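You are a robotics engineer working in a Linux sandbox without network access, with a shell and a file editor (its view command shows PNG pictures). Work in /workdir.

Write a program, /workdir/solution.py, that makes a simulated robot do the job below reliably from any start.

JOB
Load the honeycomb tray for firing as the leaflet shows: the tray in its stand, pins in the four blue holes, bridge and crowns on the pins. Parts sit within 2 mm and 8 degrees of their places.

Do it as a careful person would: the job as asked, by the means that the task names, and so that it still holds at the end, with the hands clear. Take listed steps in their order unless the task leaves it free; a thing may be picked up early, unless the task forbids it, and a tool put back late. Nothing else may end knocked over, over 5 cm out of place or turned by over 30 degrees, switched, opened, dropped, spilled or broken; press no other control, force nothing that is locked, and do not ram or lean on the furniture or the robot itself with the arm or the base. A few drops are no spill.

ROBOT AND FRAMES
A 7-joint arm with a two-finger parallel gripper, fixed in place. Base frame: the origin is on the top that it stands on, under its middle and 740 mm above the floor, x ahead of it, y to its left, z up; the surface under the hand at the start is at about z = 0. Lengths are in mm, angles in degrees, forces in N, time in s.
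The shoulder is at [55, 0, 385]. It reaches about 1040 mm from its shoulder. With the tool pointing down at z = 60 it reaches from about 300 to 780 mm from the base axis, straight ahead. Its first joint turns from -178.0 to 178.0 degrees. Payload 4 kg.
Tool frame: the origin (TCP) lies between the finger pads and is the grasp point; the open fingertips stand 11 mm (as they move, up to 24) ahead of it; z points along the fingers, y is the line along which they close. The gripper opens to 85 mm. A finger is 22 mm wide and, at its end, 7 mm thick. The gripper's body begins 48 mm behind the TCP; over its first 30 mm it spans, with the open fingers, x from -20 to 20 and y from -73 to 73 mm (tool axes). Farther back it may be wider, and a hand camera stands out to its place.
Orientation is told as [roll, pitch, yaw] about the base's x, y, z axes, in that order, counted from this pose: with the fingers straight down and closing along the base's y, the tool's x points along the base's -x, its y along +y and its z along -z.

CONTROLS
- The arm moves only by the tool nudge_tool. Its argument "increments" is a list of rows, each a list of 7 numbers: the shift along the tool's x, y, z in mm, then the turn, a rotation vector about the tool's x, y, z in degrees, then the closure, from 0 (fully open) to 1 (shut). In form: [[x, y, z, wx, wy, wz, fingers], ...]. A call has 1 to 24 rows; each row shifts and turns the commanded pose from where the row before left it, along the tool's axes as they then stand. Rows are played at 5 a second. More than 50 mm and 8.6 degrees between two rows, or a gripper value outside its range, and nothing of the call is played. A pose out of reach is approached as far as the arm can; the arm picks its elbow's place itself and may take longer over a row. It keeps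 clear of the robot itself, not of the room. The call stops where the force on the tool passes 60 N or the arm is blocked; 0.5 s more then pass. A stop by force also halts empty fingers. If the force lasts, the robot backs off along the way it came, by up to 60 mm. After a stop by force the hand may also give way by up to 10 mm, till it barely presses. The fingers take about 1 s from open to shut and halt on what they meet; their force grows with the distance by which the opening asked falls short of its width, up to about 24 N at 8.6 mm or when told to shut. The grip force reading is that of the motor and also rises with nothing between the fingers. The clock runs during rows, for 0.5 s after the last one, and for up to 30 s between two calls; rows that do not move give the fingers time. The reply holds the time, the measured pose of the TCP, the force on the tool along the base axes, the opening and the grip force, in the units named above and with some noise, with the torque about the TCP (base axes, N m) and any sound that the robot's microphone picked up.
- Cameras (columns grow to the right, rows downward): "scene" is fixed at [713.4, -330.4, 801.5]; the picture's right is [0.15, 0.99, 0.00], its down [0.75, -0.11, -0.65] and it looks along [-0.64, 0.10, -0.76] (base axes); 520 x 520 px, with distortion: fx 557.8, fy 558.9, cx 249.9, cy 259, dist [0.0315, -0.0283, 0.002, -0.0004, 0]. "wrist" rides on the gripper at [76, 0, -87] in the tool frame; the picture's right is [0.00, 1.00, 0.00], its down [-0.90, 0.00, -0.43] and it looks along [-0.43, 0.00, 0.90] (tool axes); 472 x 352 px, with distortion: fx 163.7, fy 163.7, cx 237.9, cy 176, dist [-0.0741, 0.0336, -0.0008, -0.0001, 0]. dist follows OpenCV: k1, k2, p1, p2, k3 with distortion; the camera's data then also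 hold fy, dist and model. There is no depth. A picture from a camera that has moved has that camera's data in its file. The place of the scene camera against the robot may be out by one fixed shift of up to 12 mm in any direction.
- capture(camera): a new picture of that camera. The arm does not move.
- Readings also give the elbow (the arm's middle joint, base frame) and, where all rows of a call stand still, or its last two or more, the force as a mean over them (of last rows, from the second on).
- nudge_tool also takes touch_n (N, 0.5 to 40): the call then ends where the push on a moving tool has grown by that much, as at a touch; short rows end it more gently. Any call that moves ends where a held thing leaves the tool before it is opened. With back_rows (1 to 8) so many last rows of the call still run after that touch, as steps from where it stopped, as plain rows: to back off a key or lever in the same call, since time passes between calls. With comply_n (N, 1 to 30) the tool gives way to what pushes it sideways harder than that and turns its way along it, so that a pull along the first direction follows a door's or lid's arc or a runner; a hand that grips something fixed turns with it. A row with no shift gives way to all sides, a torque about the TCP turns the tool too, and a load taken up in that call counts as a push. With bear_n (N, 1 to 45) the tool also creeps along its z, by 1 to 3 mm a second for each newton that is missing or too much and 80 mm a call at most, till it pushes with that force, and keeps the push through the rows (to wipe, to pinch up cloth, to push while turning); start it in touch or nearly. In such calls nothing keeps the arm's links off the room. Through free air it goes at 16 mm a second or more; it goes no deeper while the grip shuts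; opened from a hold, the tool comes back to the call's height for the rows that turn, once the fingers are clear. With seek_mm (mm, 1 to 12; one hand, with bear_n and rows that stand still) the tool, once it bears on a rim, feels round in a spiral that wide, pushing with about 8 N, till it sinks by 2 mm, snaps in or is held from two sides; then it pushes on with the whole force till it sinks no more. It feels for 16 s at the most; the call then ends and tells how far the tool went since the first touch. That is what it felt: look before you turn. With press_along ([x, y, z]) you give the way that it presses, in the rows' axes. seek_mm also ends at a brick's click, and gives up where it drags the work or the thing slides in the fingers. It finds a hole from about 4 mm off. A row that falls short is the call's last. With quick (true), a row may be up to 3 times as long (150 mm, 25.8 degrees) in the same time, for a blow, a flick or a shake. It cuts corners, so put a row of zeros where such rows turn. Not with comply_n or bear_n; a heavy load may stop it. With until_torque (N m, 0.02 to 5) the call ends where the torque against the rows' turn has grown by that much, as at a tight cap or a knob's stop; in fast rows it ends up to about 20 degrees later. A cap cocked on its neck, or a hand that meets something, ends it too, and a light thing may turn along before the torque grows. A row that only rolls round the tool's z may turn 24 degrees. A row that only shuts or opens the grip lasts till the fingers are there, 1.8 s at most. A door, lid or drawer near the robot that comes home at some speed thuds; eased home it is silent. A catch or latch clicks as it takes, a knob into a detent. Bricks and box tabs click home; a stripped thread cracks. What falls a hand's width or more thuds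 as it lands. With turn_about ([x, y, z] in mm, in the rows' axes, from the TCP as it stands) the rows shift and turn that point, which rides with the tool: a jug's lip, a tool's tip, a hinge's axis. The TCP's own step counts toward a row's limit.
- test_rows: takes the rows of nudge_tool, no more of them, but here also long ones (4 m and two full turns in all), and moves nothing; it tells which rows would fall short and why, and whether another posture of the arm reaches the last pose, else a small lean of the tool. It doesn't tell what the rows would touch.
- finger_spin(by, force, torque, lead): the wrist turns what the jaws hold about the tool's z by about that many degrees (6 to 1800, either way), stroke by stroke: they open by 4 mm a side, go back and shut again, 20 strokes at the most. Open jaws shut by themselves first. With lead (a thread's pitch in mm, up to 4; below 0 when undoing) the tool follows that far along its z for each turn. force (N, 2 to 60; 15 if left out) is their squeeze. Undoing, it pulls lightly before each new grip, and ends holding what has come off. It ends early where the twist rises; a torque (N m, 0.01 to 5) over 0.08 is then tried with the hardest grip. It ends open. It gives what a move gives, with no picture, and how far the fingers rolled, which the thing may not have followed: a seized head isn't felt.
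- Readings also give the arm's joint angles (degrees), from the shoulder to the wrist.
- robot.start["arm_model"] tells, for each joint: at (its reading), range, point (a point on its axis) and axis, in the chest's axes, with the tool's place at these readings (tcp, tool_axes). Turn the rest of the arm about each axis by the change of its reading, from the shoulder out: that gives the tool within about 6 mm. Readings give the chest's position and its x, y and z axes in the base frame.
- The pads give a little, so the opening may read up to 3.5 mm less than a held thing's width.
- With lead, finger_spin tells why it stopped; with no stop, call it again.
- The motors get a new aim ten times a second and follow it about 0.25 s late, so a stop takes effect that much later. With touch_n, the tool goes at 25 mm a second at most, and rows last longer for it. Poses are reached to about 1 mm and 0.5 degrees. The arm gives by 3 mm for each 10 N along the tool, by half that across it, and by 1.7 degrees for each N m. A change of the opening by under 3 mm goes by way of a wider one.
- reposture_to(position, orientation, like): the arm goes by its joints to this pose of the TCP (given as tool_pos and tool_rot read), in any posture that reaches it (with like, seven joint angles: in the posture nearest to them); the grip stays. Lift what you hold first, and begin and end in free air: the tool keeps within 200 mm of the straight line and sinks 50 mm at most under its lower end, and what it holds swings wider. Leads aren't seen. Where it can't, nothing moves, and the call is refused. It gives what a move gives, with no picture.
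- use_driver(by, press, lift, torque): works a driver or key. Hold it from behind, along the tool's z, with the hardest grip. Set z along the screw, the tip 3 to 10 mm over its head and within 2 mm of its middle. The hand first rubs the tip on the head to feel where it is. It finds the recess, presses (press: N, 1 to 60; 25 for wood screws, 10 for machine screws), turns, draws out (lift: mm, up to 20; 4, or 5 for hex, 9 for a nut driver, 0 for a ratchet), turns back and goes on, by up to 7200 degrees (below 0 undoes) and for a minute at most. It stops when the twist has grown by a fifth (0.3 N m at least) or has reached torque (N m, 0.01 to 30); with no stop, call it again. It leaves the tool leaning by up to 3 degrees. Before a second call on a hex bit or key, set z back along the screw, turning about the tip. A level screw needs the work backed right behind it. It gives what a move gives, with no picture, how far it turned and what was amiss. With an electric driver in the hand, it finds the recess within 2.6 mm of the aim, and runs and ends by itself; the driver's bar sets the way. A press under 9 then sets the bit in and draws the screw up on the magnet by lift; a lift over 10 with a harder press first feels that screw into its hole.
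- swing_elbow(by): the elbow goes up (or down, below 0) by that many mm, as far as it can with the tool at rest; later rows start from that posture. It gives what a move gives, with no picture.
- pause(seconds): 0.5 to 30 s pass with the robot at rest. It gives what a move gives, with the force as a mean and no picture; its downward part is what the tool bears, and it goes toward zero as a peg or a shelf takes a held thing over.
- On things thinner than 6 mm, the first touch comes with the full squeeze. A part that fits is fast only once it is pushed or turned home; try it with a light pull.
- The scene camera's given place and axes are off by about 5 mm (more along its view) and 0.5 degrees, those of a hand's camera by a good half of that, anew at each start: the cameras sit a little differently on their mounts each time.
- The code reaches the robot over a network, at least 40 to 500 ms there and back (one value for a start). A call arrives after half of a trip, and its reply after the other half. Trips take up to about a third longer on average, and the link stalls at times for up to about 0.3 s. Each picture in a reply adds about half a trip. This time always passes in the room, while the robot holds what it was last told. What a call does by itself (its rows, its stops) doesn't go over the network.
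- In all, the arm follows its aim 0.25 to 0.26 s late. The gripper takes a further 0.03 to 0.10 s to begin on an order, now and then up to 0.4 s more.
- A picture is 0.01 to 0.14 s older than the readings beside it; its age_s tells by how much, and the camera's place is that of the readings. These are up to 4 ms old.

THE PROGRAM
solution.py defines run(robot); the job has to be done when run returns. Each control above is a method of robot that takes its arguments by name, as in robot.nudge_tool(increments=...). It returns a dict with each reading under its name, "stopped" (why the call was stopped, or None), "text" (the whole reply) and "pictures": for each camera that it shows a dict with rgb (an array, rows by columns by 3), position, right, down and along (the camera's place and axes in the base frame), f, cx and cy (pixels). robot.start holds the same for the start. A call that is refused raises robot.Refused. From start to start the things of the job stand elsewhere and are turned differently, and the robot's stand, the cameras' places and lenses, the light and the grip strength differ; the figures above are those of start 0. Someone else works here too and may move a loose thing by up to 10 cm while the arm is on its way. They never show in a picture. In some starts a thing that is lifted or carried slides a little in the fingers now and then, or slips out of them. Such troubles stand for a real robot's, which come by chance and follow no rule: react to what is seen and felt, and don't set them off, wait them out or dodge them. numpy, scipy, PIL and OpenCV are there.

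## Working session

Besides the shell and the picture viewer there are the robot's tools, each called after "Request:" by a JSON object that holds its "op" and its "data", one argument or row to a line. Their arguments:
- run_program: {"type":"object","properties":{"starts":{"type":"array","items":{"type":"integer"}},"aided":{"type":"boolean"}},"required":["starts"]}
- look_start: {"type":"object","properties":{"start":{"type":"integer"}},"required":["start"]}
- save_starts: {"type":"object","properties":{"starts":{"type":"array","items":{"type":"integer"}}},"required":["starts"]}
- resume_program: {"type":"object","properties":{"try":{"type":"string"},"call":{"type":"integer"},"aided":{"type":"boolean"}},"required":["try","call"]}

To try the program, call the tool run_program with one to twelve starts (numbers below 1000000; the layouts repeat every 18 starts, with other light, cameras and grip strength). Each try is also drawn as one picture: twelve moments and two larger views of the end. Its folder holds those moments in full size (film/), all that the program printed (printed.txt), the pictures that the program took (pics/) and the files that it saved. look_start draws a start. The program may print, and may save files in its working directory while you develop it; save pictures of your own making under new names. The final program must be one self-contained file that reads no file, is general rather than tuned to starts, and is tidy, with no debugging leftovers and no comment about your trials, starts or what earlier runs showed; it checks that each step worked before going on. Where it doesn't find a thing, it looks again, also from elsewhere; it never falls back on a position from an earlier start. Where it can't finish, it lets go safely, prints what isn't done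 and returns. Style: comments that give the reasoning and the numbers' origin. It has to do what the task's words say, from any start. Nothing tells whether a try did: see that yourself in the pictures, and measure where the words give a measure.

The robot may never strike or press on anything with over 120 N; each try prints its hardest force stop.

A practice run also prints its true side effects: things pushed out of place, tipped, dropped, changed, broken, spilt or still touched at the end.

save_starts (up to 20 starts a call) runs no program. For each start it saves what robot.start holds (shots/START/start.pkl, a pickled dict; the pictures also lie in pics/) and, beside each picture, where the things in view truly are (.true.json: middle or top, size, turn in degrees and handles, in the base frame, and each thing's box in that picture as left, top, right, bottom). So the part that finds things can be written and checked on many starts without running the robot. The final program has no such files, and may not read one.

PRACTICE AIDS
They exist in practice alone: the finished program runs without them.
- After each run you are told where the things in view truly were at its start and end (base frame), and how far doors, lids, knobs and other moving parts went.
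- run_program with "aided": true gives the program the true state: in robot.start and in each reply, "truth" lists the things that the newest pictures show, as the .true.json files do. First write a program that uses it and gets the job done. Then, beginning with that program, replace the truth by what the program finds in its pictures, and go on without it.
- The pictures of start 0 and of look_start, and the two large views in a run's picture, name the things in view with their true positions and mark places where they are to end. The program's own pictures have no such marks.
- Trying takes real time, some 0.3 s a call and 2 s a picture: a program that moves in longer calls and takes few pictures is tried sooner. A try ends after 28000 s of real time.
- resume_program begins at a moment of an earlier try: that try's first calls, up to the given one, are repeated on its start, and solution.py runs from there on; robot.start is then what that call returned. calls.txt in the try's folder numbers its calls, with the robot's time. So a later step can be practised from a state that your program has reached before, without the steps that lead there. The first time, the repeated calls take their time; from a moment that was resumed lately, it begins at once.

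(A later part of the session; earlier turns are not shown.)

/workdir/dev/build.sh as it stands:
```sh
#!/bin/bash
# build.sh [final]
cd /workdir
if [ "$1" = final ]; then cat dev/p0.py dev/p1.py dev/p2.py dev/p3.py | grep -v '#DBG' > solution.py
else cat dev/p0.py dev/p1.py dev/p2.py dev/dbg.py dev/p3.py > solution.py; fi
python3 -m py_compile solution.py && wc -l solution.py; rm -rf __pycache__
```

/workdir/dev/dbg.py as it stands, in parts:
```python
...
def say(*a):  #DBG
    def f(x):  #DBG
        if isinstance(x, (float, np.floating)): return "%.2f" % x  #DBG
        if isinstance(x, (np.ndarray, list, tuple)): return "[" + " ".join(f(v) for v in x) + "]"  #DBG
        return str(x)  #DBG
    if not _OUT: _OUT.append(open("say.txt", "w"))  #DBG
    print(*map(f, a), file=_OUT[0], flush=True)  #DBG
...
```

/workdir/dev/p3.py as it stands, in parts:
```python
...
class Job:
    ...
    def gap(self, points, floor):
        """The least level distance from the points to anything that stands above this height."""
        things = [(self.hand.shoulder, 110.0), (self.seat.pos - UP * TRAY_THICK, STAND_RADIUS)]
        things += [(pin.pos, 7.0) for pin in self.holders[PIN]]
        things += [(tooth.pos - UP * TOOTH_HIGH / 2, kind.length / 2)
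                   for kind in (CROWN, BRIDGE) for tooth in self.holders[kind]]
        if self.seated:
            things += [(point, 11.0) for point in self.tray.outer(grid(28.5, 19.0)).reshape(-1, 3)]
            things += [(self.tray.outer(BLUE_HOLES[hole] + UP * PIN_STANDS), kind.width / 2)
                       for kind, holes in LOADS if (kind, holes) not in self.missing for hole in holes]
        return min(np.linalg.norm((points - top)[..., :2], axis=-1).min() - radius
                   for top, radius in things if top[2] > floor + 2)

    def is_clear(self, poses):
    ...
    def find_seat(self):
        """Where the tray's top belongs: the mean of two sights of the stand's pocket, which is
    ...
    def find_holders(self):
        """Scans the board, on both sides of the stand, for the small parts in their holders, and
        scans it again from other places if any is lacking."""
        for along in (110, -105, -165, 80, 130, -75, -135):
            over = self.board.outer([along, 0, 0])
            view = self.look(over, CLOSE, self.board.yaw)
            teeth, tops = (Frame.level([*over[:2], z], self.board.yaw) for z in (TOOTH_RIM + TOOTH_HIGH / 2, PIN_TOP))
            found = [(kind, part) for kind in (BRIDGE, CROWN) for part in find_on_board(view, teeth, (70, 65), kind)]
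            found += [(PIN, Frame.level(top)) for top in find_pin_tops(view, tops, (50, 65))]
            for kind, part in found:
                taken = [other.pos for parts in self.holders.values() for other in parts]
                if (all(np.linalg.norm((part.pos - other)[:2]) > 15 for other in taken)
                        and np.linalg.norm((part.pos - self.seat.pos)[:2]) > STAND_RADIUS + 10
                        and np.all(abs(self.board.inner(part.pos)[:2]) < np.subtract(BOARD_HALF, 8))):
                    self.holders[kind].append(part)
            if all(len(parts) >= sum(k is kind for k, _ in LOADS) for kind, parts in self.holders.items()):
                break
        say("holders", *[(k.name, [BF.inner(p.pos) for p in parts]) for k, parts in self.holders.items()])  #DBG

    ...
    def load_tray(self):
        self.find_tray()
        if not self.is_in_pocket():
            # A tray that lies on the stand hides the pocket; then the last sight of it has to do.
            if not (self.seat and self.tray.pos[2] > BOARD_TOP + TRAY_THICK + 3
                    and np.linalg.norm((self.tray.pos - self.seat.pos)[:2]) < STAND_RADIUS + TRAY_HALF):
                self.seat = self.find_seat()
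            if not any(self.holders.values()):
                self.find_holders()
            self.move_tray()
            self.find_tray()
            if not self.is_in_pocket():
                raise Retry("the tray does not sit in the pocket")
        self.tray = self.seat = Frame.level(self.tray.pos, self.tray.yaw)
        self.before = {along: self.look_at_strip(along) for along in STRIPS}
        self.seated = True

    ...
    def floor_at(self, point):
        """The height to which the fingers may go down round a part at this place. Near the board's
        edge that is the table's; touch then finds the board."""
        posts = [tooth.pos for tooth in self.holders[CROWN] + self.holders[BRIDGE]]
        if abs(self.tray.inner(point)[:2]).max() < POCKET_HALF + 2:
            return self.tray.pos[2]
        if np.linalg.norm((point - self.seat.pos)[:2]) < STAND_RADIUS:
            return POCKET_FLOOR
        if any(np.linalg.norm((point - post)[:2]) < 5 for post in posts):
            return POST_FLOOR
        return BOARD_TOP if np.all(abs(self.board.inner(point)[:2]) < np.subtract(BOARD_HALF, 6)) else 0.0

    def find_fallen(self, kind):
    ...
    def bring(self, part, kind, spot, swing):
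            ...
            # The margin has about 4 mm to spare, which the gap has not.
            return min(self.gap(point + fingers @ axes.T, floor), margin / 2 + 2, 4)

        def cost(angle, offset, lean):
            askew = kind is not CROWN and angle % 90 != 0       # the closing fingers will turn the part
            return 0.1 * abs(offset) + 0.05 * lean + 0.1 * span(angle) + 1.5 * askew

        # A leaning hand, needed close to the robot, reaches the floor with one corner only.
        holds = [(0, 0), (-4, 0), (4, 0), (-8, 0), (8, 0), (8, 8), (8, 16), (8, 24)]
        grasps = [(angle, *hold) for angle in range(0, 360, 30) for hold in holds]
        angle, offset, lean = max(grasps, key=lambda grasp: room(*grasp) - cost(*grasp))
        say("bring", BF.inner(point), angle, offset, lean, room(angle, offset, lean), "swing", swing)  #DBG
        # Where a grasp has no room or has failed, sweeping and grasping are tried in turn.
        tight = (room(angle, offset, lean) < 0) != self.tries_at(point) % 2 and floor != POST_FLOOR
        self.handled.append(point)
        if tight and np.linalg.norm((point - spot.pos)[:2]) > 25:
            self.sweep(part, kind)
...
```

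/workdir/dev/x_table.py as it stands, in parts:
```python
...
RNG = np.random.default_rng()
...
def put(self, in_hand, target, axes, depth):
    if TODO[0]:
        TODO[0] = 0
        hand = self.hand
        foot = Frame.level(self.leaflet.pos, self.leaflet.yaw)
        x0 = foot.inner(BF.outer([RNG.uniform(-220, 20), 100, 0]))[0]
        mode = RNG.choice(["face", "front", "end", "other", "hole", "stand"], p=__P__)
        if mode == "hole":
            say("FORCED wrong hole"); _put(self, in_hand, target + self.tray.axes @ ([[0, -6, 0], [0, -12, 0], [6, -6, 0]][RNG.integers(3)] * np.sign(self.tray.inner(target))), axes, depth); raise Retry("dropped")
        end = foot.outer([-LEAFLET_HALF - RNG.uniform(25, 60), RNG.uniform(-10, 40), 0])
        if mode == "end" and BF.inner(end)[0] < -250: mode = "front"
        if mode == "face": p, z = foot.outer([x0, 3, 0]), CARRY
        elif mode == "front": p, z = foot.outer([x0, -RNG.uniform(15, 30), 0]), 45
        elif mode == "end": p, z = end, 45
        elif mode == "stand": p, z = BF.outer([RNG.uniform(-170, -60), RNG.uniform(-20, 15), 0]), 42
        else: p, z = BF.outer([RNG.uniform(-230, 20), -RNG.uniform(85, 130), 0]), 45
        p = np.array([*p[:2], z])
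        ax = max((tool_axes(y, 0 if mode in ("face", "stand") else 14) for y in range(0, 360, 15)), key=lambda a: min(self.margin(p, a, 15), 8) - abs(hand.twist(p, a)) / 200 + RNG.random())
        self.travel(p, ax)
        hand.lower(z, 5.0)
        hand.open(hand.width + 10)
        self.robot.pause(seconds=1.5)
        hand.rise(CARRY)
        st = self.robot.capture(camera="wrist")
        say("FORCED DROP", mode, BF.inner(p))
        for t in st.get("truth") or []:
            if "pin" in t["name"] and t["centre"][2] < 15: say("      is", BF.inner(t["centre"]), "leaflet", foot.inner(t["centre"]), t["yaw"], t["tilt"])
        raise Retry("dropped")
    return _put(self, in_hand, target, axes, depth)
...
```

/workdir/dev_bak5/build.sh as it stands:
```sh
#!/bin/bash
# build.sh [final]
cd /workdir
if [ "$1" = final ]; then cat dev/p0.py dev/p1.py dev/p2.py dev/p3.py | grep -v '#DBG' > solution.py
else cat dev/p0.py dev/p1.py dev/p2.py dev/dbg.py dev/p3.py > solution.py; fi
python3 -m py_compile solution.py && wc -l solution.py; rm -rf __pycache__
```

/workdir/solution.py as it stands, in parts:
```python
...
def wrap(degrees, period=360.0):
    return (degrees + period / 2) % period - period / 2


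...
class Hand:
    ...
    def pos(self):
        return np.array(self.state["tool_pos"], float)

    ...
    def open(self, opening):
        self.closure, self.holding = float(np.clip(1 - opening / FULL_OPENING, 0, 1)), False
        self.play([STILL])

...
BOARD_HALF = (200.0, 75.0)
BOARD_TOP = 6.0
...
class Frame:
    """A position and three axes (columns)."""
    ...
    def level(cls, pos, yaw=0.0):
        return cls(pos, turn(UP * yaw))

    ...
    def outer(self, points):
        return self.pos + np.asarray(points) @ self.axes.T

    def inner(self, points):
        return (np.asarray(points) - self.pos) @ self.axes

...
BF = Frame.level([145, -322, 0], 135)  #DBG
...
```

```bash
cd /workdir && cat > dev/b2.sh <<'E'
#!/bin/bash
# b2.sh run lines
grep -v "mount\|pocket \|^board\|^over\|^holders\|pin fits\|^tray?\|^seated\|^grasp\|^in hand\|^tray gr\|^spot\|^inspect\|^down\|^pin \[\|upright again\|laid\|on spot\|   new" /workdir/runs/$1/say.txt | sed 's/\.\([0-9]\)[0-9]/.\1/g' | cut -c1-115 | head -${2:-50}
E
bash dev/b2.sh 039_start130 34; echo; bash dev/b2.sh 039_start145 34; echo; bash dev/b2.sh 039_start138 8; grep -A1 FORCED runs/039_start138/say.txt | cut -c1-100;  grep "new" runs/039_start145/say.txt | tail -4
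```

```text
leaflet [[47.4 150.1 -6.0] 145.5]
   elbow [-116.5 52.1 -45.7 119.5 65.2 38.4 69.9] [-92.4 -290.6 645.8]
  ! 20  out of reach, approached as far as the arm can: row 1
   elbow [-91.2 41.3 -7.7 120.6 15.9 18.7 115.3] [48.4 -277.1 702.3]
   elbow [-13.6 47.7 49.5 140.4 -71.5 30.6 -67.5] [363.9 -79.1 663.1]
  ! 30  out of reach, approached as far as the arm can: row 1
   elbow [-31.1 39.7 23.4 139.8 -47.9 13.2 -93.6] [290.1 -146.6 706.2]
tray down [-0.2 -0.0 2.8] [0.6 -0.5 1.2]
gripped 4.5 34.0 [-0.2 0.2 32.8] [-0.4 -0.6 -0.4] [[-45.0 0]]
FORCED DROP front [-7.8 112.4 45.0]
      is [-12.7 114.5 3.0] leaflet [-62.7 -21.3 3.0] 100.0 90
RETRY dropped [71.2 -406.2 95.4] [-7.3 111.7 95.4]
bring [-12.5 114.3 0.0] 0 8 16 4 swing 0.0
   floor at [-12.1 113.9 0.8] [0.5 -0.2 0.8]
gripped 4.8 34.1 [8.6 0.3 26.0] [0.3 -0.2 0.7] [[101.0 90]]
bring [-165.6 -16.3 6.0] 0 0 0 4 swing 62.9
gripped 5.2 34.6 [-0.7 -0.5 24.1] [0.0 0.1 3.0] [[102.0 90]]
   elbow [-88.8 56.3 -41.7 99.4 50.9 45.2 96.7] [59.7 -349.9 618.9]
  ! 128  out of reach, approached as far as the arm can: row 1
   elbow [-69.0 47.8 -8.3 100.3 11.1 32.8 129.1] [166.2 -291.8 668.8]
   floor at [-165.5 -15.2 6.1] [0.9 -0.2 1.3]
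gripped 5.2 34.0 [-5.9 -0.0 34.5] [0.1 0.4 0.5] []
gripped 4.7 34.0 [0.3 -0.0 32.9] [0.0 -0.4 0.1] [[-45.0 0]]
FORCED DROP front [-199.6 81.3 45.0]
      is [-202.2 77.7 3.0] leaflet [-255.7 -23.0 3.0] -125.0 90
RETRY dropped [228.9 -520.3 94.9] [-199.5 80.8 94.9]
bring [-204.1 77.2 0.0] 0 0 0 4 swing 0.0
   floor at [-204.2 76.8 6.1] [-0.5 -0.2 1.4]
RETRY the fingers closed to 0.0 mm instead of 4.8 mm [235.2 -520.9 31.2] [-204.4 76.8 31.2]
bring [-205.0 77.4 0.0] 0 0 0 4 swing 0.0
sweep [-231.3 77.4 1.0] 0.0 -270.0 4.0
RETRY the fingers had no room round a fallen pin [235.4 -522.1 24.3] [-205.4 77.5 24.3]
bring [-188.5 79.9 0.0] 0 -8 0 4 swing 0.0
   floor at [-188.5 79.9 6.1] [0.0 0.2 0.7]

leaflet [[140.8 172.5 -6.0] 139.5]
tray down [-0.2 -0.2 1.4] [-0.4 0.7 1.3]
gripped 4.7 31.2 [0.0 0.2 33.1] [-1.7 -0.5 0.0] [[-45.0 2]]
FORCED DROP end [-101.4 158.1 45.0]
      is [-104.6 158.3 3.0] leaflet [-243.9 7.3 3.0] 59.0 90
RETRY dropped [105.4 -505.4 94.9] [-101.6 157.6 94.9]
bring [-105.3 158.7 0.0] 0 -4 0 4 swing 0.0
   floor at [-105.6 158.5 0.4] [-0.3 -0.1 0.4]
gripped 4.6 31.2 [-4.2 0.0 25.4] [-0.4 0.3 0.1] [[59.0 90]]
bring [-164.7 -16.6 6.0] 180 0 0 4 swing 106.2
   floor at [-164.3 -16.6 6.0] [-0.6 0.0 0.9]
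gripped 4.7 31.1 [0.0 0.1 25.3] [-0.2 -0.2 -0.3] [[-121.0 90]]
   floor at [-163.8 -14.6 6.3] [-0.8 -0.3 1.0]
gripped 5.0 31.0 [-5.5 -0.6 35.1] [0.1 0.6 -0.1] []
gripped 5.0 31.1 [-0.2 -0.7 32.6] [0.1 0.2 -0.6] [[-45.0 1]]
FORCED DROP stand [-95.7 -12.6 42.0]
RETRY dropped [222.7 -381.5 94.5] [-97.0 -12.8 94.5]
RETRY a pin was not found [172.4 -341.2 101.6] [-32.9 -5.8 101.6]
gripped 4.9 31.3 [0.0 0.3 33.7] [-0.6 1.5 0.3] [[-45.0 0]]
gripped 5.0 30.8 [-0.5 0.4 33.8] [-0.8 -0.2 -0.6] [[-45.0 1]]
FORCED DROP end [-100.3 179.7 45.0]
      is [-106.0 182.4 3.0] leaflet [-243.4 31.4 3.0] 61.0 90
RETRY dropped [87.9 -524.6 96.0] [-102.8 183.6 96.0]
bring [-106.8 184.1 0.0] 0 8 24 3.6 swing 0.0
   floor at [-106.5 184.3 1.5] [-0.9 0.5 0.5]
gripped 4.8 31.1 [9.2 -0.2 26.2] [1.2 0.4 -0.1] [[60.0 90]]
  ! 273 stopped in row 2: the held thing left the tool
RETRY it slipped out of the fingers [94.3 -528.6 94.3] [-110.2 181.9 94.3]
RETRY a pin was not found [190.0 -365.9 101.7] [-62.8 -0.7 101.7]
gripped 5.2 30.7 [0.4 -0.0 33.5] [0.9 0.2 0.9] [[-60.0 1]]
RETRY a pin was not found [190.5 -365.2 98.2] [-62.7 -1.6 98.2]
RETRY a pin was not found [192.2 -363.3 99.1] [-62.5 -4.1 99.1]
RETRY a pin was not found [188.9 -363.1 97.7] [-60.1 -1.9 97.7]
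RETRY a pin was not found [190.0 -363.7 101.3] [-61.3 -2.3 101.3]

leaflet [[107.4 178.0 -6.0] 144.0]
RETRY the fingers did not get down round the tray [315.9 -471.9 32.9] [-226.8 -14.8 32.9]
   no sighting
tray down [0.0 -0.2 2.3] [0.1 -0.1 -0.8]
gripped 5.1 27.8 [-0.3 0.4 32.9] [-1.4 -1.5 -0.1] [[-44.0 0]]
FORCED DROP other [-204.6 -116.6 45.0]
      is [-207.8 -118.7 3.0] leaflet [-361.6 -240.9 3.0] -118.0 90
RETRY dropped [372.6 -384.5 94.8] [-205.1 -116.7 94.8]
FORCED DROP other [-204.68 -116.64 45.00]
      is [-207.89 -118.79 3.00] leaflet [-361.69 -240.99 3.00] -118.00 90
--
FORCED DROP stand [-123.28 2.65 42.00]
RETRY dropped [229.70 -410.00 95.10] [-122.12 2.33 95.10]
--
FORCED DROP face [-189.18 131.20 95.00]
      is [-199.40 130.11 3.00] leaflet [-314.37 3.52 3.00] -140.00 90
--
FORCED DROP front [-85.09 116.12 45.00]
      is [-90.51 115.97 3.00] leaflet [-209.03 -27.48 3.00] 84.00 90
   new -210 7.34 [-166.82 37.73 10.00] 54.59
   new -105 16.70 [-78.74 208.78 4.00] 95.31
   new -105 12.54 [-79.37 209.04 4.00] 95.93
   new -105 14.36 [-78.77 208.55 4.00] 97.06
```

```bash
cd /workdir && python3 - <<'E'
def sub(path, old, new):
    s=open(path).read(); assert s.count(old)==1,(path,old,s.count(old)); open(path,'w').write(s.replace(old,new))
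p='dev/p3.py'
sub(p,'''        return min(np.linalg.norm((points - top)[..., :2], axis=-1).min() - radius
                   for top, radius in things if top[2] > floor + 2)
''','''        gaps = [np.linalg.norm((points - top)[..., :2], axis=-1).min() - radius
                for top, radius in things if top[2] > floor + 2]
        # The board is higher than a pin that lies beside it; the tray is tall enough to be gripped there.
        if self.seated and floor < BOARD_TOP:
            gaps.append(self.off_board(points).min())
        return min(gaps)

    def off_board(self, points):
        """How far the points are outside the board's outline; below 0 inside it."""
        return (abs(self.board.inner(points)[..., :2]) - BOARD_HALF).max(-1)
''')
sub(p,'''                        and np.all(abs(self.board.inner(part.pos)[:2]) < np.subtract(BOARD_HALF, 8))):
''','''                        and self.off_board(part.pos) < -8):
''')
sub(p,'''        """The height to which the fingers may go down round a part at this place. Near the board's
        edge that is the table's; touch then finds the board."""
''','''        """The height to which the fingers may go down round a part at this place. Seen from over
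        the board, a pin that lies beside it can seem to be up to 2 mm inside its edge."""
''')
sub(p,'''        return BOARD_TOP if np.all(abs(self.board.inner(point)[:2]) < np.subtract(BOARD_HALF, 6)) else 0.0
''','''        return BOARD_TOP if self.off_board(point) < -2 else 0.0
''')
sub(p,'''                self.seat = self.find_seat()
''','''                self.seat = self.find_seat()
            if np.linalg.norm((self.seat.pos - self.board.pos)[:2]) < 12:
                # A stand in the board's middle, seen from close by, shows the board's place better.
                self.board = Frame.level([*self.seat.pos[:2], BOARD_TOP],
                                         self.board.yaw + wrap(self.seat.yaw - self.board.yaw, 90.0))
''')
sub(p,'holds = [(0, 0), (-4, 0), (4, 0), (-8, 0), (8, 0), (8, 8), (8, 16), (8, 24)]','holds = [(0, 0), (-4, 0), (4, 0), (-9, 0), (9, 0), (8, 8), (8, 16), (8, 24)]')
p='dev/x_table.py'
sub(p,'''        else: p, z = BF.outer([RNG.uniform(-230, 20), -RNG.uniform(85, 130), 0]), 45''','''        else: p, z = BF.outer([RNG.uniform(-190, -60), RNG.choice([-1, 1]) * RNG.uniform(80, 90), 0]), 45''')
E
bash dev/build.sh && sed 's/__P__/[.3,.05,.0,.4,.25,.0]/' dev/x_table.py >> solution.py
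```

```text
1515 solution.py
```

Request:
{"op": "run_program", "data": {
  "starts": [130,135,141,143],
  "aided": true
}}

```text
start 130: the program ran to its end; ended at 1170 s after 724 calls; force stops 0; side effects: none; picture: runs/040_start130/film.png
truly, at the start (base frame, mm): honeycomb tray middle [199.0, -198.0, 7.0], turned -11.0 degrees; firing pin middle [226.0, -452.0, 20.0], turned -45.0 degrees; firing pin middle [204.0, -430.0, 20.0], turned -45.0 degrees; firing pin middle [181.0, -407.0, 20.0], turned -45.0 degrees; firing pin middle [249.0, -475.0, 20.0], turned -45.0 degrees; unglazed crown middle [57.0, -283.0, 19.0], turned 135.0 degrees; unglazed crown middle [29.0, -254.0, 19.0], turned 135.0 degrees; porcelain bridge middle [85.0, -226.0, 19.0], turned 135.0 degrees; leaflet middle [-48.0, -476.0, 133.0], turned 147.0 degrees; steel tray stand middle [145.0, -322.0, 16.0], turned 135.0 degrees; firing board middle [145.0, -322.0, 10.0], turned 135.0 degrees
truly, at the end (base frame, mm): honeycomb tray middle [145.0, -322.0, 29.0], turned 135.0 degrees; firing pin middle [141.0, -339.0, 40.0], turned -21.0 degrees; firing pin middle [128.0, -326.0, 40.0], turned 117.0 degrees; firing pin middle [145.0, -301.0, 40.0], turned 1.0 degrees; unglazed crown middle [57.0, -283.0, 19.0], turned 135.0 degrees; unglazed crown middle [29.0, -254.0, 19.0], turned 135.0 degrees; porcelain bridge middle [85.0, -226.0, 19.0], turned 135.0 degrees; steel tray stand middle [145.0, -322.0, 16.0], turned 135.0 degrees; firing board middle [145.0, -322.0, 10.0], turned 135.0 degrees; leaflet middle [-49.0, -476.0, 133.0], turned 147.0 degrees; folded teal shirt middle [470.0, -652.0, 29.0], turned 136.0 degrees
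A step failed: dropped.
Fetching a fallen pin.
A step failed: the fingers closed to 0.2 mm instead of 4.8 mm.
Fetching a fallen pin.
A step failed: the fingers had no room round a fallen pin.
Fetching a fallen pin.
A step failed: dropped.
Fetching a fallen pin.
A step failed: it slipped out of the fingers.
Fetching a fallen pin.
A step failed: dropped.
A step failed: a pin was not found.
A step failed: it slipped out of the fingers.
A step failed: a pin was not found.
A step failed: a pin was not found.
A step failed: a pin was not found.
A step failed: a pin was not found.
A step failed: a pin was not found.
A step failed: a pin was not found.
A step failed: a pin was not found.
A step failed: a pin was not found.
A step failed: a pin was not found.
Stopped: a pin was not found. Not in place: pin, bridge, crown, crown.

start 135: the program ran to its end; ended at 1058 s after 527 calls; force stops 0; side effects: none; picture: runs/040_start135/film.png
truly, at the start (base frame, mm): honeycomb tray middle [263.0, -420.0, 13.0], turned -51.0 degrees; firing pin middle [204.0, -430.0, 20.0], turned -45.0 degrees; unglazed crown middle [57.0, -283.0, 19.0], turned 135.0 degrees; unglazed crown middle [28.0, -254.0, 19.0], turned 135.0 degrees; porcelain bridge middle [85.0, -226.0, 19.0], turned 135.0 degrees; steel tray stand middle [145.0, -322.0, 16.0], turned 135.0 degrees; firing board middle [145.0, -322.0, 10.0], turned 135.0 degrees; folded teal shirt middle [470.0, -652.0, 29.0], turned 136.0 degrees
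truly, at the end (base frame, mm): honeycomb tray middle [145.0, -322.0, 29.0], turned 135.0 degrees; firing pin middle [128.0, -326.0, 40.0], turned -43.0 degrees; firing pin middle [144.0, -301.0, 40.0], turned 14.0 degrees; firing pin middle [166.0, -322.0, 40.0], turned -172.0 degrees; unglazed crown middle [57.0, -283.0, 19.0], turned 135.0 degrees; unglazed crown middle [28.0, -254.0, 19.0], turned 135.0 degrees; porcelain bridge middle [85.0, -226.0, 19.0], turned 135.0 degrees; steel tray stand middle [145.0, -322.0, 16.0], turned 135.0 degrees; firing board middle [145.0, -322.0, 10.0], turned 135.0 degrees; leaflet middle [-87.0, -471.0, 133.0], turned 145.0 degrees
A step failed: dropped.
Fetching a fallen pin.
A step failed: dropped.
Fetching a fallen pin.
A step failed: it slipped out of the fingers.
Fetching a fallen pin.
A step failed: the fingers closed to 0.0 mm instead of 4.8 mm.
Fetching a fallen pin.
A step failed: dropped.
Fetching a fallen pin.
A step failed: the fingers closed to 0.2 mm instead of 4.8 mm.
Fetching a fallen pin.
A step failed: dropped.
Fetching a fallen pin.
Stopped: pins done. Not in place: bridge, crown, crown.

start 141: the program ran to its end; ended at 1155 s after 605 calls; force stops 0; side effects: none; picture: runs/040_start141/film.png
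truly, at the start (base frame, mm): honeycomb tray middle [147.0, -450.0, 11.0], turned -134.0 degrees; firing pin middle [226.0, -452.0, 20.0], turned -45.0 degrees; firing pin middle [204.0, -430.0, 20.0], turned -45.0 degrees; firing pin middle [181.0, -407.0, 20.0], turned -45.0 degrees; firing pin middle [249.0, -475.0, 20.0], turned -45.0 degrees; unglazed crown middle [57.0, -283.0, 19.0], turned 135.0 degrees; unglazed crown middle [29.0, -254.0, 19.0], turned 135.0 degrees; porcelain bridge middle [85.0, -226.0, 19.0], turned 135.0 degrees; leaflet middle [2.0, -530.0, 133.0], turned 134.0 degrees
truly, at the end (base frame, mm): honeycomb tray middle [145.0, -322.0, 29.0], turned 135.0 degrees; firing pin middle [229.0, -363.0, 8.0], turned 142.0 degrees; firing pin middle [129.0, -326.0, 40.0], turned -118.0 degrees; firing pin middle [141.0, -339.0, 40.0], turned 63.0 degrees; firing pin middle [249.0, -475.0, 20.0], turned -45.0 degrees; unglazed crown middle [57.0, -283.0, 19.0], turned 135.0 degrees; unglazed crown middle [29.0, -254.0, 19.0], turned 135.0 degrees; porcelain bridge middle [85.0, -226.0, 19.0], turned 135.0 degrees; steel tray stand middle [145.0, -322.0, 16.0], turned 135.0 degrees; firing board middle [145.0, -322.0, 10.0], turned 135.0 degrees; leaflet middle [2.0, -530.0, 133.0], turned 134.0 degrees; folded teal shirt middle [470.0, -652.0, 29.0], turned 136.0 degrees; folded teal shirt middle [467.0, -659.0, 9.0], turned 134.0 degrees
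A step failed: dropped.
Fetching a fallen pin.
A step failed: it slipped out of the fingers.
Fetching a fallen pin.
A step failed: dropped.
Fetching a fallen pin.
A step failed: the fingers closed to 0.0 mm instead of 4.8 mm.
Fetching a fallen pin.
A step failed: dropped.
Fetching a fallen pin.
A step failed: it slipped out of the fingers.
Fetching a fallen pin.
A step failed: the fingers closed to 0.0 mm instead of 25.0 mm.
Fetching a fallen pin.
A step failed: it slipped out of the fingers.
Fetching a fallen pin.
A step failed: the fingers had no room round a fallen pin.
Fetching a fallen pin.
A step failed: it slipped out of the fingers.
Fetching a fallen pin.
A step failed: it slipped out of the fingers.
Fetching a fallen pin.
A step failed: the fingers closed to 0.0 mm instead of 4.8 mm.
Fetching a fallen pin.
A step failed: the fingers closed to 0.0 mm instead of 4.8 mm.
Stopped: the fingers closed to 0.0 mm instead of 4.8 mm. Not in place: pin, pin, bridge, crown, crown.

start 143: the program ran to its end; ended at 871 s after 594 calls; force stops 0; side effects: none; picture: runs/040_start143/film.png
truly, at the start (base frame, mm): honeycomb tray middle [327.0, -456.0, 10.0], turned -51.0 degrees; firing pin middle [226.0, -452.0, 20.0], turned -45.0 degrees; firing pin middle [181.0, -407.0, 20.0], turned -45.0 degrees; unglazed crown middle [57.0, -283.0, 19.0], turned 135.0 degrees; unglazed crown middle [29.0, -254.0, 19.0], turned 135.0 degrees; porcelain bridge middle [85.0, -226.0, 19.0], turned 135.0 degrees; steel tray stand middle [145.0, -322.0, 16.0], turned 135.0 degrees; firing board middle [145.0, -322.0, 10.0], turned 135.0 degrees; leaflet middle [-49.0, -489.0, 133.0], turned 127.0 degrees
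truly, at the end (base frame, mm): honeycomb tray middle [145.0, -322.0, 29.0], turned 135.0 degrees; firing pin middle [128.0, -326.0, 40.0], turned -44.0 degrees; firing pin middle [141.0, -339.0, 40.0], turned 171.0 degrees; firing pin middle [50.0, -452.0, 13.0], turned 0.0 degrees; firing pin middle [145.0, -301.0, 40.0], turned -45.0 degrees; unglazed crown middle [56.0, -283.0, 19.0], turned 135.0 degrees; unglazed crown middle [28.0, -255.0, 19.0], turned 135.0 degrees; porcelain bridge middle [84.0, -226.0, 19.0], turned 135.0 degrees; steel tray stand middle [144.0, -322.0, 16.0], turned 135.0 degrees; firing board middle [144.0, -322.0, 10.0], turned 135.0 degrees; leaflet middle [-49.0, -489.0, 133.0], turned 127.0 degrees; folded teal shirt middle [470.0, -652.0, 29.0], turned 136.0 degrees; folded teal shirt middle [467.0, -659.0, 9.0], turned 134.0 degrees
A step failed: dropped.
Fetching a fallen pin.
A step failed: dropped.
Fetching a fallen pin.
A step failed: dropped.
A step failed: a pin was not found.
A step failed: a pin was not found.
A step failed: a pin was not found.
A step failed: a pin was not found.
Fetching a fallen pin.
A step failed: it does not come free.
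A step failed: a pin was not found.
A step failed: a pin was not found.
A step failed: a pin was not found.
A step failed: a pin was not found.
A step failed: a pin was not found.
Stopped: a pin was not found. Not in place: pin, bridge, crown, crown.
```

```bash
cd /workdir && ls && ls runs | tail -8 && bash dev/b2.sh 040_start141 80
```

```text
dev
dev_bak1
dev_bak2
dev_bak3
dev_bak4
dev_bak5
final_v2.py
pics
runs
shots
solution.py
start0
038_start145
039_start130
039_start138
039_start145
040_start130
040_start135
040_start141
040_start143
leaflet [[-47.9 154.3 -6.0] 134.0]
   elbow [-111.2 57.2 -41.0 94.5 48.3 47.7 84.9] [-74.2 -323.3 612.9]
  ! 10  out of reach, approached as far as the arm can: row 1
   elbow [-91.7 49.1 -7.1 95.4 9.2 36.2 115.6] [42.5 -318.3 659.6]
   elbow [-41.2 55.7 47.6 101.6 -54.2 48.8 -63.4] [319.3 -235.2 618.4]
  ! 14  out of reach, approached as far as the arm can: row 1
   elbow [-57.4 48.1 20.0 101.0 -25.9 35.5 -86.0] [223.9 -268.5 664.4]
   elbow [-108.7 57.3 -41.8 97.6 39.5 46.1 96.0] [-59.2 -329.8 614.0]
  ! 30  out of reach, approached as far as the arm can: row 1
   elbow [-92.7 49.4 -14.1 98.3 6.6 38.3 123.3] [40.6 -319.7 657.4]
tray down [-0.3 0.2 4.4] [-0.7 -0.4 0.5]
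tray down [-0.5 0.0 4.7] [-0.3 1.2 0.2]
tray down [-0.2 -0.2 5.7] [0.1 0.9 0.0]
tray down [-0.5 0.2 4.3] [0.8 -0.3 0.2]
tray down [-0.1 0.3 6.0] [-0.7 -1.6 0.3]
   elbow [-32.3 45.9 43.6 126.0 -62.8 33.6 -51.0] [310.8 -169.2 673.8]
  ! 68  out of reach, approached as far as the arm can: row 1
   elbow [-51.5 39.4 15.6 125.3 -31.6 18.6 -81.1] [220.8 -213.6 710.7]
gripped 4.6 37.6 [-0.2 -0.3 34.6] [0.1 0.4 0.0] [[-45.0 0]]
FORCED wrong hole
RETRY dropped [136.4 -317.7 61.5] [9.1 3.0 61.5]
bring [10.0 2.5 34.6] 0 0 0 4 swing 0.0
   floor at [9.4 2.1 35.2] [-0.1 0.5 1.4]
gripped 5.2 38.0 [-0.5 0.1 25.7] [0.5 -0.5 -0.4] [[-44.0 1]]
gripped 5.1 37.9 [1.0 -0.4 32.8] [-0.4 0.3 -0.9] [[-40.0 0]]
RETRY it slipped out of the fingers [269.2 -391.4 95.3] [-136.9 -38.7 95.3]
bring [-129.7 -35.1 6.0] 0 0 0 4 swing -81.9
   floor at [-129.1 -35.3 6.2] [0.1 0.9 0.4]
gripped 4.8 37.8 [-0.6 -0.5 25.2] [0.4 -0.1 0.3] [[-113.0 90]]
gripped 4.7 37.8 [-4.5 0.4 35.1] [0.8 0.1 3.2] []
gripped 4.7 37.7 [0.2 -0.1 33.0] [-1.0 -0.9 0.1] [[-45.0 1]]
FORCED DROP other [-154.5 -86.8 45.0]
      is [-149.9 -91.9 3.0] leaflet [-94.4 -246.4 3.0] -167.0 90
RETRY dropped [316.2 -368.6 95.5] [-154.0 -88.1 95.5]
bring [-151.2 -92.0 0.0] 120 0 0 3.7 swing 0.0
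   floor at [-151.1 -92.4 -0.2] [0.7 0.0 0.6]
gripped 5.0 38.4 [-0.2 0.2 24.4] [-0.2 0.1 0.2] [[132.0 90]]
bring [-137.6 -36.7 6.0] 0 0 0 4 swing -148.1
   floor at [-137.0 -36.5 6.3] [0.0 -0.8 0.8]
RETRY the fingers closed to 0.0 mm instead of 4.8 mm [269.0 -394.5 34.5] [-138.9 -36.4 34.5]
bring [-140.9 -36.7 6.0] 0 0 0 4 swing -148.8
gripped 5.4 38.0 [0.3 -0.3 24.4] [0.9 1.2 2.9] [[134.0 90]]
   floor at [-137.3 -38.5 6.0] [-0.5 0.0 0.3]
gripped 5.4 37.1 [-5.6 -0.1 35.3] [-0.1 -0.4 0.1] []
gripped 4.7 38.2 [0.4 -0.2 32.7] [-0.4 -0.4 0.7] [[-45.0 0]]
FORCED DROP other [-146.4 82.5 45.0]
      is [-149.9 86.2 3.0] leaflet [-97.5 -68.2 3.0] 164.0 90
RETRY dropped [190.5 -484.4 94.9] [-147.0 82.6 94.9]
bring [-150.9 88.4 0.0] 0 -9 0 3.9 swing 0.0
   floor at [-151.1 88.3 0.2] [-0.1 0.3 0.6]
gripped 4.7 37.6 [-9.3 0.3 25.1] [-0.3 -0.6 0.0] [[167.0 90]]
RETRY it slipped out of the fingers [187.5 -500.7 94.5] [-156.4 96.3 94.5]
bring [-141.8 88.7 0.0] 300 -4 0 3.5 swing 0.0
   floor at [-141.9 89.3 -0.5] [0.4 0.5 0.4]
RETRY the fingers closed to 0.0 mm instead of 25.0 mm [179.0 -488.3 24.3] [-141.6 93.5 24.3]
bring [-143.2 124.7 0.0] 0 8 16 4 swing 0.0
   floor at [-143.1 125.3 1.1] [0.9 -0.1 0.9]
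gripped 4.3 37.0 [8.9 -0.4 26.4] [0.0 -0.9 1.1] [[-103.0 90]]
RETRY it slipped out of the fingers [156.3 -512.2 30.9] [-142.4 126.5 30.9]
bring [-144.8 126.7 0.0] 0 8 24 4 swing 0.0
sweep [-169.8 126.5 1.0] 0.3 -269.6 4.0
RETRY the fingers had no room round a fallen pin [154.6 -510.0 23.9] [-139.7 126.1 23.9]
bring [-118.1 129.5 0.0] 180 0 0 4 swing 0.0
   floor at [-117.6 128.8 0.3] [0.3 0.7 0.7]
gripped 4.7 38.4 [-0.6 0.4 25.3] [0.6 -1.0 -0.2] [[137.0 90]]
bring [-136.4 -38.5 6.0] 0 0 0 4 swing 28.6
   floor at [-136.6 -38.3 6.2] [-0.4 0.9 0.8]
  ! 512 stopped in row 1: the held thing left the tool
RETRY it slipped out of the fingers [270.0 -392.3 34.8] [-138.1 -38.6 34.8]
bring [-134.6 -38.4 6.0] 0 0 0 4 swing 28.3
   floor at [-134.5 -38.6 6.3] [0.2 -0.3 0.3]
gripped 4.3 37.9 [-0.2 0.2 25.4] [0.4 0.9 0.9] [[137.0 90]]
RETRY it slipped out of the fingers [267.3 -390.2 32.6] [-134.7 -38.2 32.6]
bring [-151.7 -40.1 6.0] 0 0 0 4 swing 0.0
   floor at [-152.0 -40.5 6.0] [0.1 0.1 1.1]
RETRY the fingers closed to 0.0 mm instead of 4.8 mm [282.2 -402.3 34.4] [-153.8 -40.2 34.4]
bring [-156.0 -39.4 6.0] 0 0 0 4 swing 0.0
   floor at [-156.0 -40.1 6.0] [-0.3 -0.1 0.5]
RETRY the fingers closed to 0.0 mm instead of 4.8 mm [283.8 -404.1 31.3] [-156.2 -40.0 31.3]
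```

```bash
cd /workdir && wc -l dev/p*.py final_v2.py && cat dev/build.sh && cat dev/x_table.py && cat dev/force.sh
```

```text
    10 dev/p0.py
   231 dev/p1.py
   485 dev/p2.py
   764 dev/p3.py
    17 dev/plot.py
  1404 final_v2.py
  2911 total
#!/bin/bash
# build.sh [final]
cd /workdir
if [ "$1" = final ]; then cat dev/p0.py dev/p1.py dev/p2.py dev/p3.py | grep -v '#DBG' > solution.py
else cat dev/p0.py dev/p1.py dev/p2.py dev/dbg.py dev/p3.py > solution.py; fi
python3 -m py_compile solution.py && wc -l solution.py; rm -rf __pycache__


# practice experiment: let pins fall on the table round the leaflet, to exercise the recovery
RNG = np.random.default_rng()
_put, _lp = Job.put, Job.load_pin
TODO, SEEN = [0], set()
def put(self, in_hand, target, axes, depth):
    if TODO[0]:
        TODO[0] = 0
        hand = self.hand
        foot = Frame.level(self.leaflet.pos, self.leaflet.yaw)
        x0 = foot.inner(BF.outer([RNG.uniform(-220, 20), 100, 0]))[0]
        mode = RNG.choice(["face", "front", "end", "other", "hole", "stand"], p=__P__)
        if mode == "hole":
            say("FORCED wrong hole"); _put(self, in_hand, target + self.tray.axes @ ([[0, -6, 0], [0, -12, 0], [6, -6, 0]][RNG.integers(3)] * np.sign(self.tray.inner(target))), axes, depth); raise Retry("dropped")
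        end = foot.outer([-LEAFLET_HALF - RNG.uniform(25, 60), RNG.uniform(-10, 40), 0])
        if mode == "end" and BF.inner(end)[0] < -250: mode = "front"
        if mode == "face": p, z = foot.outer([x0, 3, 0]), CARRY
        elif mode == "front": p, z = foot.outer([x0, -RNG.uniform(15, 30), 0]), 45
        elif mode == "end": p, z = end, 45
        elif mode == "stand": p, z = BF.outer([RNG.uniform(-170, -60), RNG.uniform(-20, 15), 0]), 42
        else: p, z = BF.outer([RNG.uniform(-190, -60), RNG.choice([-1, 1]) * RNG.uniform(80, 90), 0]), 45
        p = np.array([*p[:2], z])
        ax = max((tool_axes(y, 0 if mode in ("face", "stand") else 14) for y in range(0, 360, 15)), key=lambda a: min(self.margin(p, a, 15), 8) - abs(hand.twist(p, a)) / 200 + RNG.random())
        self.travel(p, ax)
        hand.lower(z, 5.0)
        hand.open(hand.width + 10)
        self.robot.pause(seconds=1.5)
        hand.rise(CARRY)
        st = self.robot.capture(camera="wrist")
        say("FORCED DROP", mode, BF.inner(p))
        for t in st.get("truth") or []:
            if "pin" in t["name"] and t["centre"][2] < 15: say("      is", BF.inner(t["centre"]), "leaflet", foot.inner(t["centre"]), t["yaw"], t["tilt"])
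        raise Retry("dropped")
    return _put(self, in_hand, target, axes, depth)
def lp(self, hole):
    if tuple(hole) not in SEEN: TODO[0] = 1
    SEEN.add(tuple(hole)); return _lp(self, hole)
def lt(self, kind, holes):
    raise Trouble("pins done")
Job.put, Job.load_pin, Job.load_tooth = put, lp, lt
#!/bin/bash
# force.sh pin crown bridge tray
cd /workdir; bash dev/build.sh
sed "s/__PIN__/$1/g;s/__CROWN__/$2/g;s/__BRIDGE__/$3/g;s/__TRAY__/$4/g" dev/x_force.py >> solution.py
```

```bash
cd /workdir && cat dev/p0.py dev/p1.py
```

```text
"""Loads the honeycomb tray for firing, in the leaflet's order: the tray into its stand, a pin into
each of the four blue holes, the bridge on the close pair of pins, a crown on each of the others.

The fits are tighter than the cameras' mounting errors, so the hand camera is first calibrated on
the tray's grid of holes, and every part is then measured from close above. After each step the
tray is inspected, and the first thing that it lacks is done next. A part that has slipped out of
the fingers is searched for, brought to a clear spot, stood up and loaded from there.

Lengths are in mm, angles in degrees, forces in N; positions are in the base frame unless said.
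"""
import collections
import contextlib
import itertools

import cv2
import numpy as np
from scipy.optimize import least_squares
from scipy.spatial.transform import Rotation

UP = np.array([0.0, 0.0, 1.0])
FINGERS_DOWN = np.diag([-1.0, 1.0, -1.0])      # the tool's axes at tool_rot = 0
STILL = [0.0] * 6
FULL_OPENING = 85.0
WRIST_BACK = 309.0      # TCP to the wrist's centre, from the arm model
WRIST_RANGE = (268.0, 700.0)    # from the shoulder: 243 with the elbow at its stop, 730 stretched
FINGER_HALF = 11.0      # half a finger's width
FINGER_THICK = 12.0     # 7 mm at its very end, and thicker from 6 mm above that


class Trouble(Exception):
    """A step that cannot be finished."""


class Retry(Exception):
    """A try at a step that went wrong in a way that another try may mend."""


def turn(vector):
    return Rotation.from_rotvec(vector, degrees=True).as_matrix()


def turn_of(matrix):
    return Rotation.from_matrix(matrix).as_rotvec(degrees=True)


def heading(degrees):
    return np.array([np.cos(np.radians(degrees)), np.sin(np.radians(degrees)), 0.0])


def bearing(vector):
    return float(np.degrees(np.arctan2(vector[1], vector[0])))


def wrap(degrees, period=360.0):
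    return (degrees + period / 2) % period - period / 2


def unit(vector):
    return vector / np.linalg.norm(vector)


def tilt_to(axis):
    """The shortest turn (a rotation vector) that takes the vertical to this axis."""
    normal = np.cross(UP, axis)
    size = np.linalg.norm(normal)
    return normal / max(size, 1e-9) * np.degrees(np.arctan2(size, axis[2]))


def tool_axes(yaw, lean=0.0):
    """Fingers down at this yaw, leant about the closing line toward the camera's side."""
    return turn(UP * yaw) @ turn([0, -lean, 0]) @ FINGERS_DOWN


def split_axes(axes):
    """A tool orientation as (yaw, tilt): first the yaw, then the tilt about a level axis."""
    tilt = tilt_to(-axes[:, 2])
    return bearing(-(turn(-tilt) @ axes)[:, 0]), tilt


def tip_reach(opening):
    """How far the fingertips stand ahead of the TCP: they swing on 57 mm links, 11 mm when open."""
    return np.sqrt(57.15 ** 2 - (opening / 2 - 5.6) ** 2) - 33.0


def fingertip(opening, offset=0.0):
    """In the tool's frame, a point on the line midway between the fingertips' edges."""
    return np.array([offset, 0.0, tip_reach(opening)])


class Hand:
    """Moves the tool to poses given in the base frame."""

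    def __init__(self, robot):
        self.robot = robot
        self.state = robot.start
        self.closure, self.holding = 0.0, False
        model = robot.start["arm_model"]
        first, second = np.array(model["point"][:2]) + robot.start["chest position"]
        self.shoulder = np.array([first[0], first[1], second[2]])

    @property
    def pos(self):
        return np.array(self.state["tool_pos"], float)

    @property
    def axes(self):
        rot = Rotation.from_euler("xyz", self.state["tool_rot"], degrees=True)
        return rot.as_matrix() @ FINGERS_DOWN

    @property
    def width(self):
        return self.state["gripper_width"]

    def easy_yaw(self, pos):
        """The yaw at which the last joint is in the middle of its range: camera outward."""
        return bearing(pos - self.shoulder) + 180.0

    def twist(self, pos, axes):
        return wrap(split_axes(axes)[0] - self.easy_yaw(pos))

    def room(self, pos, axes):
        """How far the wrist is from where the arm is folded or stretched to its limit."""
        distance = np.linalg.norm(pos - WRIST_BACK * axes[:, 2] - self.shoulder)
        return min(distance - WRIST_RANGE[0], WRIST_RANGE[1] - distance)

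    def is_empty(self):
        """Fingers with nothing between them reach the opening that they are asked for."""
        return self.width < FULL_OPENING * (1 - self.closure) + 1.5

    def play(self, rows, **options):
        """Plays rows of [shift, turn] with the present closure; False if the call was stopped."""
        rows = [[float(v) for v in row] + [self.closure] for row in rows]
        for first in range(0, len(rows), 24):
            self.state = self.robot.nudge_tool(increments=rows[first:first + 24], **options)
            stopped = self.state["stopped"] or ""
            if "left the tool" in stopped or self.holding and self.is_empty():
                self.holding = False
                raise Retry("it slipped out of the fingers")
            if stopped:
                return False
        return True

    def rows_to(self, poses, step):
        """Rows through the poses. Yaw and tilt change separately, and the yaw goes the way
        round that the last joint allows."""
        rows, pos, axes = [], self.pos, self.axes
        for goal, goal_axes in poses:
            start, (yaw, tilt), tilt_end = pos, split_axes(axes), split_axes(goal_axes)[1]
            swing = (self.twist(goal, goal_axes) - self.twist(pos, axes)
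                     + wrap(self.easy_yaw(goal) - self.easy_yaw(pos)))
            count = int(max(np.linalg.norm(goal - start) / step,
                            np.hypot(swing, np.linalg.norm(tilt_end - tilt)) / 7.5)) + 1
            for share in np.arange(1, count + 1) / count:
                new_pos = start + share * (goal - start)
                new_axes = turn(tilt + share * (tilt_end - tilt)) @ tool_axes(yaw + share * swing)
                rows.append([*axes.T @ (new_pos - pos), *turn_of(axes.T @ new_axes)])
                pos, axes = new_pos, new_axes
        return rows

    def move(self, *poses, step=30.0):
        """Free travel; the last, still row lets the arm settle before it is read."""
        if not self.play(self.rows_to(poses, step) + [STILL]):
            raise Retry(f"the arm was stopped on its way ({self.state['stopped']})")
        goal, axes = poses[-1]
        if np.linalg.norm(goal - self.pos) > 25 or np.linalg.norm(turn_of(axes @ self.axes.T)) > 8:
            raise Retry("the arm fell short of its goal")
        # At the edge of its reach the arm lays its elbow over to one side, and would leave it there.
        if abs(self.state["joint angles"][2]) > 40 and self.room(self.pos, self.axes) > 0:
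            say("   elbow", self.state["joint angles"], self.state["elbow"])  #DBG
            self.state = self.robot.swing_elbow(by=400)
            say("   elbow", self.state["joint angles"], self.state["elbow"])  #DBG

    def is_contorted(self):
        """Close to the robot the wrist goes through its straight position and may come out turned
        over, which leaves the last joint no room. An upright hand needs joints 3 and 5 within 70."""
        angles = self.state["joint angles"]
        return -self.axes[2, 2] > 0.8 and max(abs(angles[2]), abs(angles[4])) > 80

    def straighten(self, pos):
        """Goes by the joints to an upright hand at this place, with the elbow up and no joint twisted."""
        yaw = self.easy_yaw(pos)
        with contextlib.suppress(self.robot.Refused):
            self.state = self.robot.reposture_to(position=pos.tolist(), orientation=[0.0, 0.0, wrap(yaw)],
                                                 like=[wrap(yaw + 180), 30.0, 0.0, 120.0, 0.0, 30.0, 0.0])
        say("   straighten", self.state["joint angles"], self.state["elbow"], self.pos - pos)  #DBG

    def shift(self, vector, step, **options):
        """A short straight move in whole millimetres, the arm's own steps. Told to give way only
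        at 30 N, the arm keeps its line to 0.3 mm instead of 1 mm."""
        vector = np.round(vector)
        count = int(np.linalg.norm(vector) / step) + 1
        return self.play([[*self.axes.T @ vector / count, 0, 0, 0]] * count, comply_n=30, **options)

    def lower(self, height, step=1.5):
        """Down to this height of the TCP; True if it touched something first. 4 N is well above
        the force reading's noise, and at 1.5 mm a row the late stop adds about 6 N."""
        return not self.shift(UP * (height - self.pos[2]), step, touch_n=4)

    def rise(self, height):
        if self.pos[2] < height - 1:
            self.shift(UP * (height - self.pos[2]), 12.0)

    def lift(self, height):
        """Rises with a new load. No part weighs 4 N: such a pull means that the fingers have
        caught something fixed as well."""
        start = self.pos[2]
        if not self.shift(UP * 12, 4.0, touch_n=4):
            self.lower(start)
            raise Retry("it does not come free")
        self.rise(height)

    def settle(self, point, target, axes, within):
        """Brings a point that rides with the tool over the target. The arm moves in whole
        millimetres and half degrees; half degrees, on the lever from the TCP to the point,
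        make up the fractions."""
        for _ in range(4):
            pos, now = self.pos, self.axes
            askew = turn_of(axes @ now.T)
            if np.linalg.norm((target - pos - now @ point)[:2]) < within and abs(askew).max() < 0.9:
                return
            options = []
            for extra in itertools.product((-0.5, 0, 0.5), (-0.5, 0, 0.5), (0,)):
                rotation = np.round(2 * askew) / 2 + extra
                rest = (target - pos - turn(rotation) @ now @ point) * [1, 1, 0]
                cost = np.linalg.norm(rest - np.round(rest)) + 0.2 * np.linalg.norm(rotation - askew)
                options.append((cost, [*now.T @ np.round(rest), *now.T @ rotation]))
            row = min(options)[1]
            if not np.any(row):
                return
            self.play([row, STILL], comply_n=30)

    def open(self, opening):
        self.closure, self.holding = float(np.clip(1 - opening / FULL_OPENING, 0, 1)), False
        self.play([STILL])

    def take(self, width, squeeze, slack=1.2):
        """Closes on a thing of this width, asking for so many millimetres less."""
        self.open(width - squeeze)
        if self.is_empty() or abs(self.width - width) > slack:
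            raise Retry(f"the fingers closed to {self.width} mm instead of {width} mm")
        self.holding = True
```

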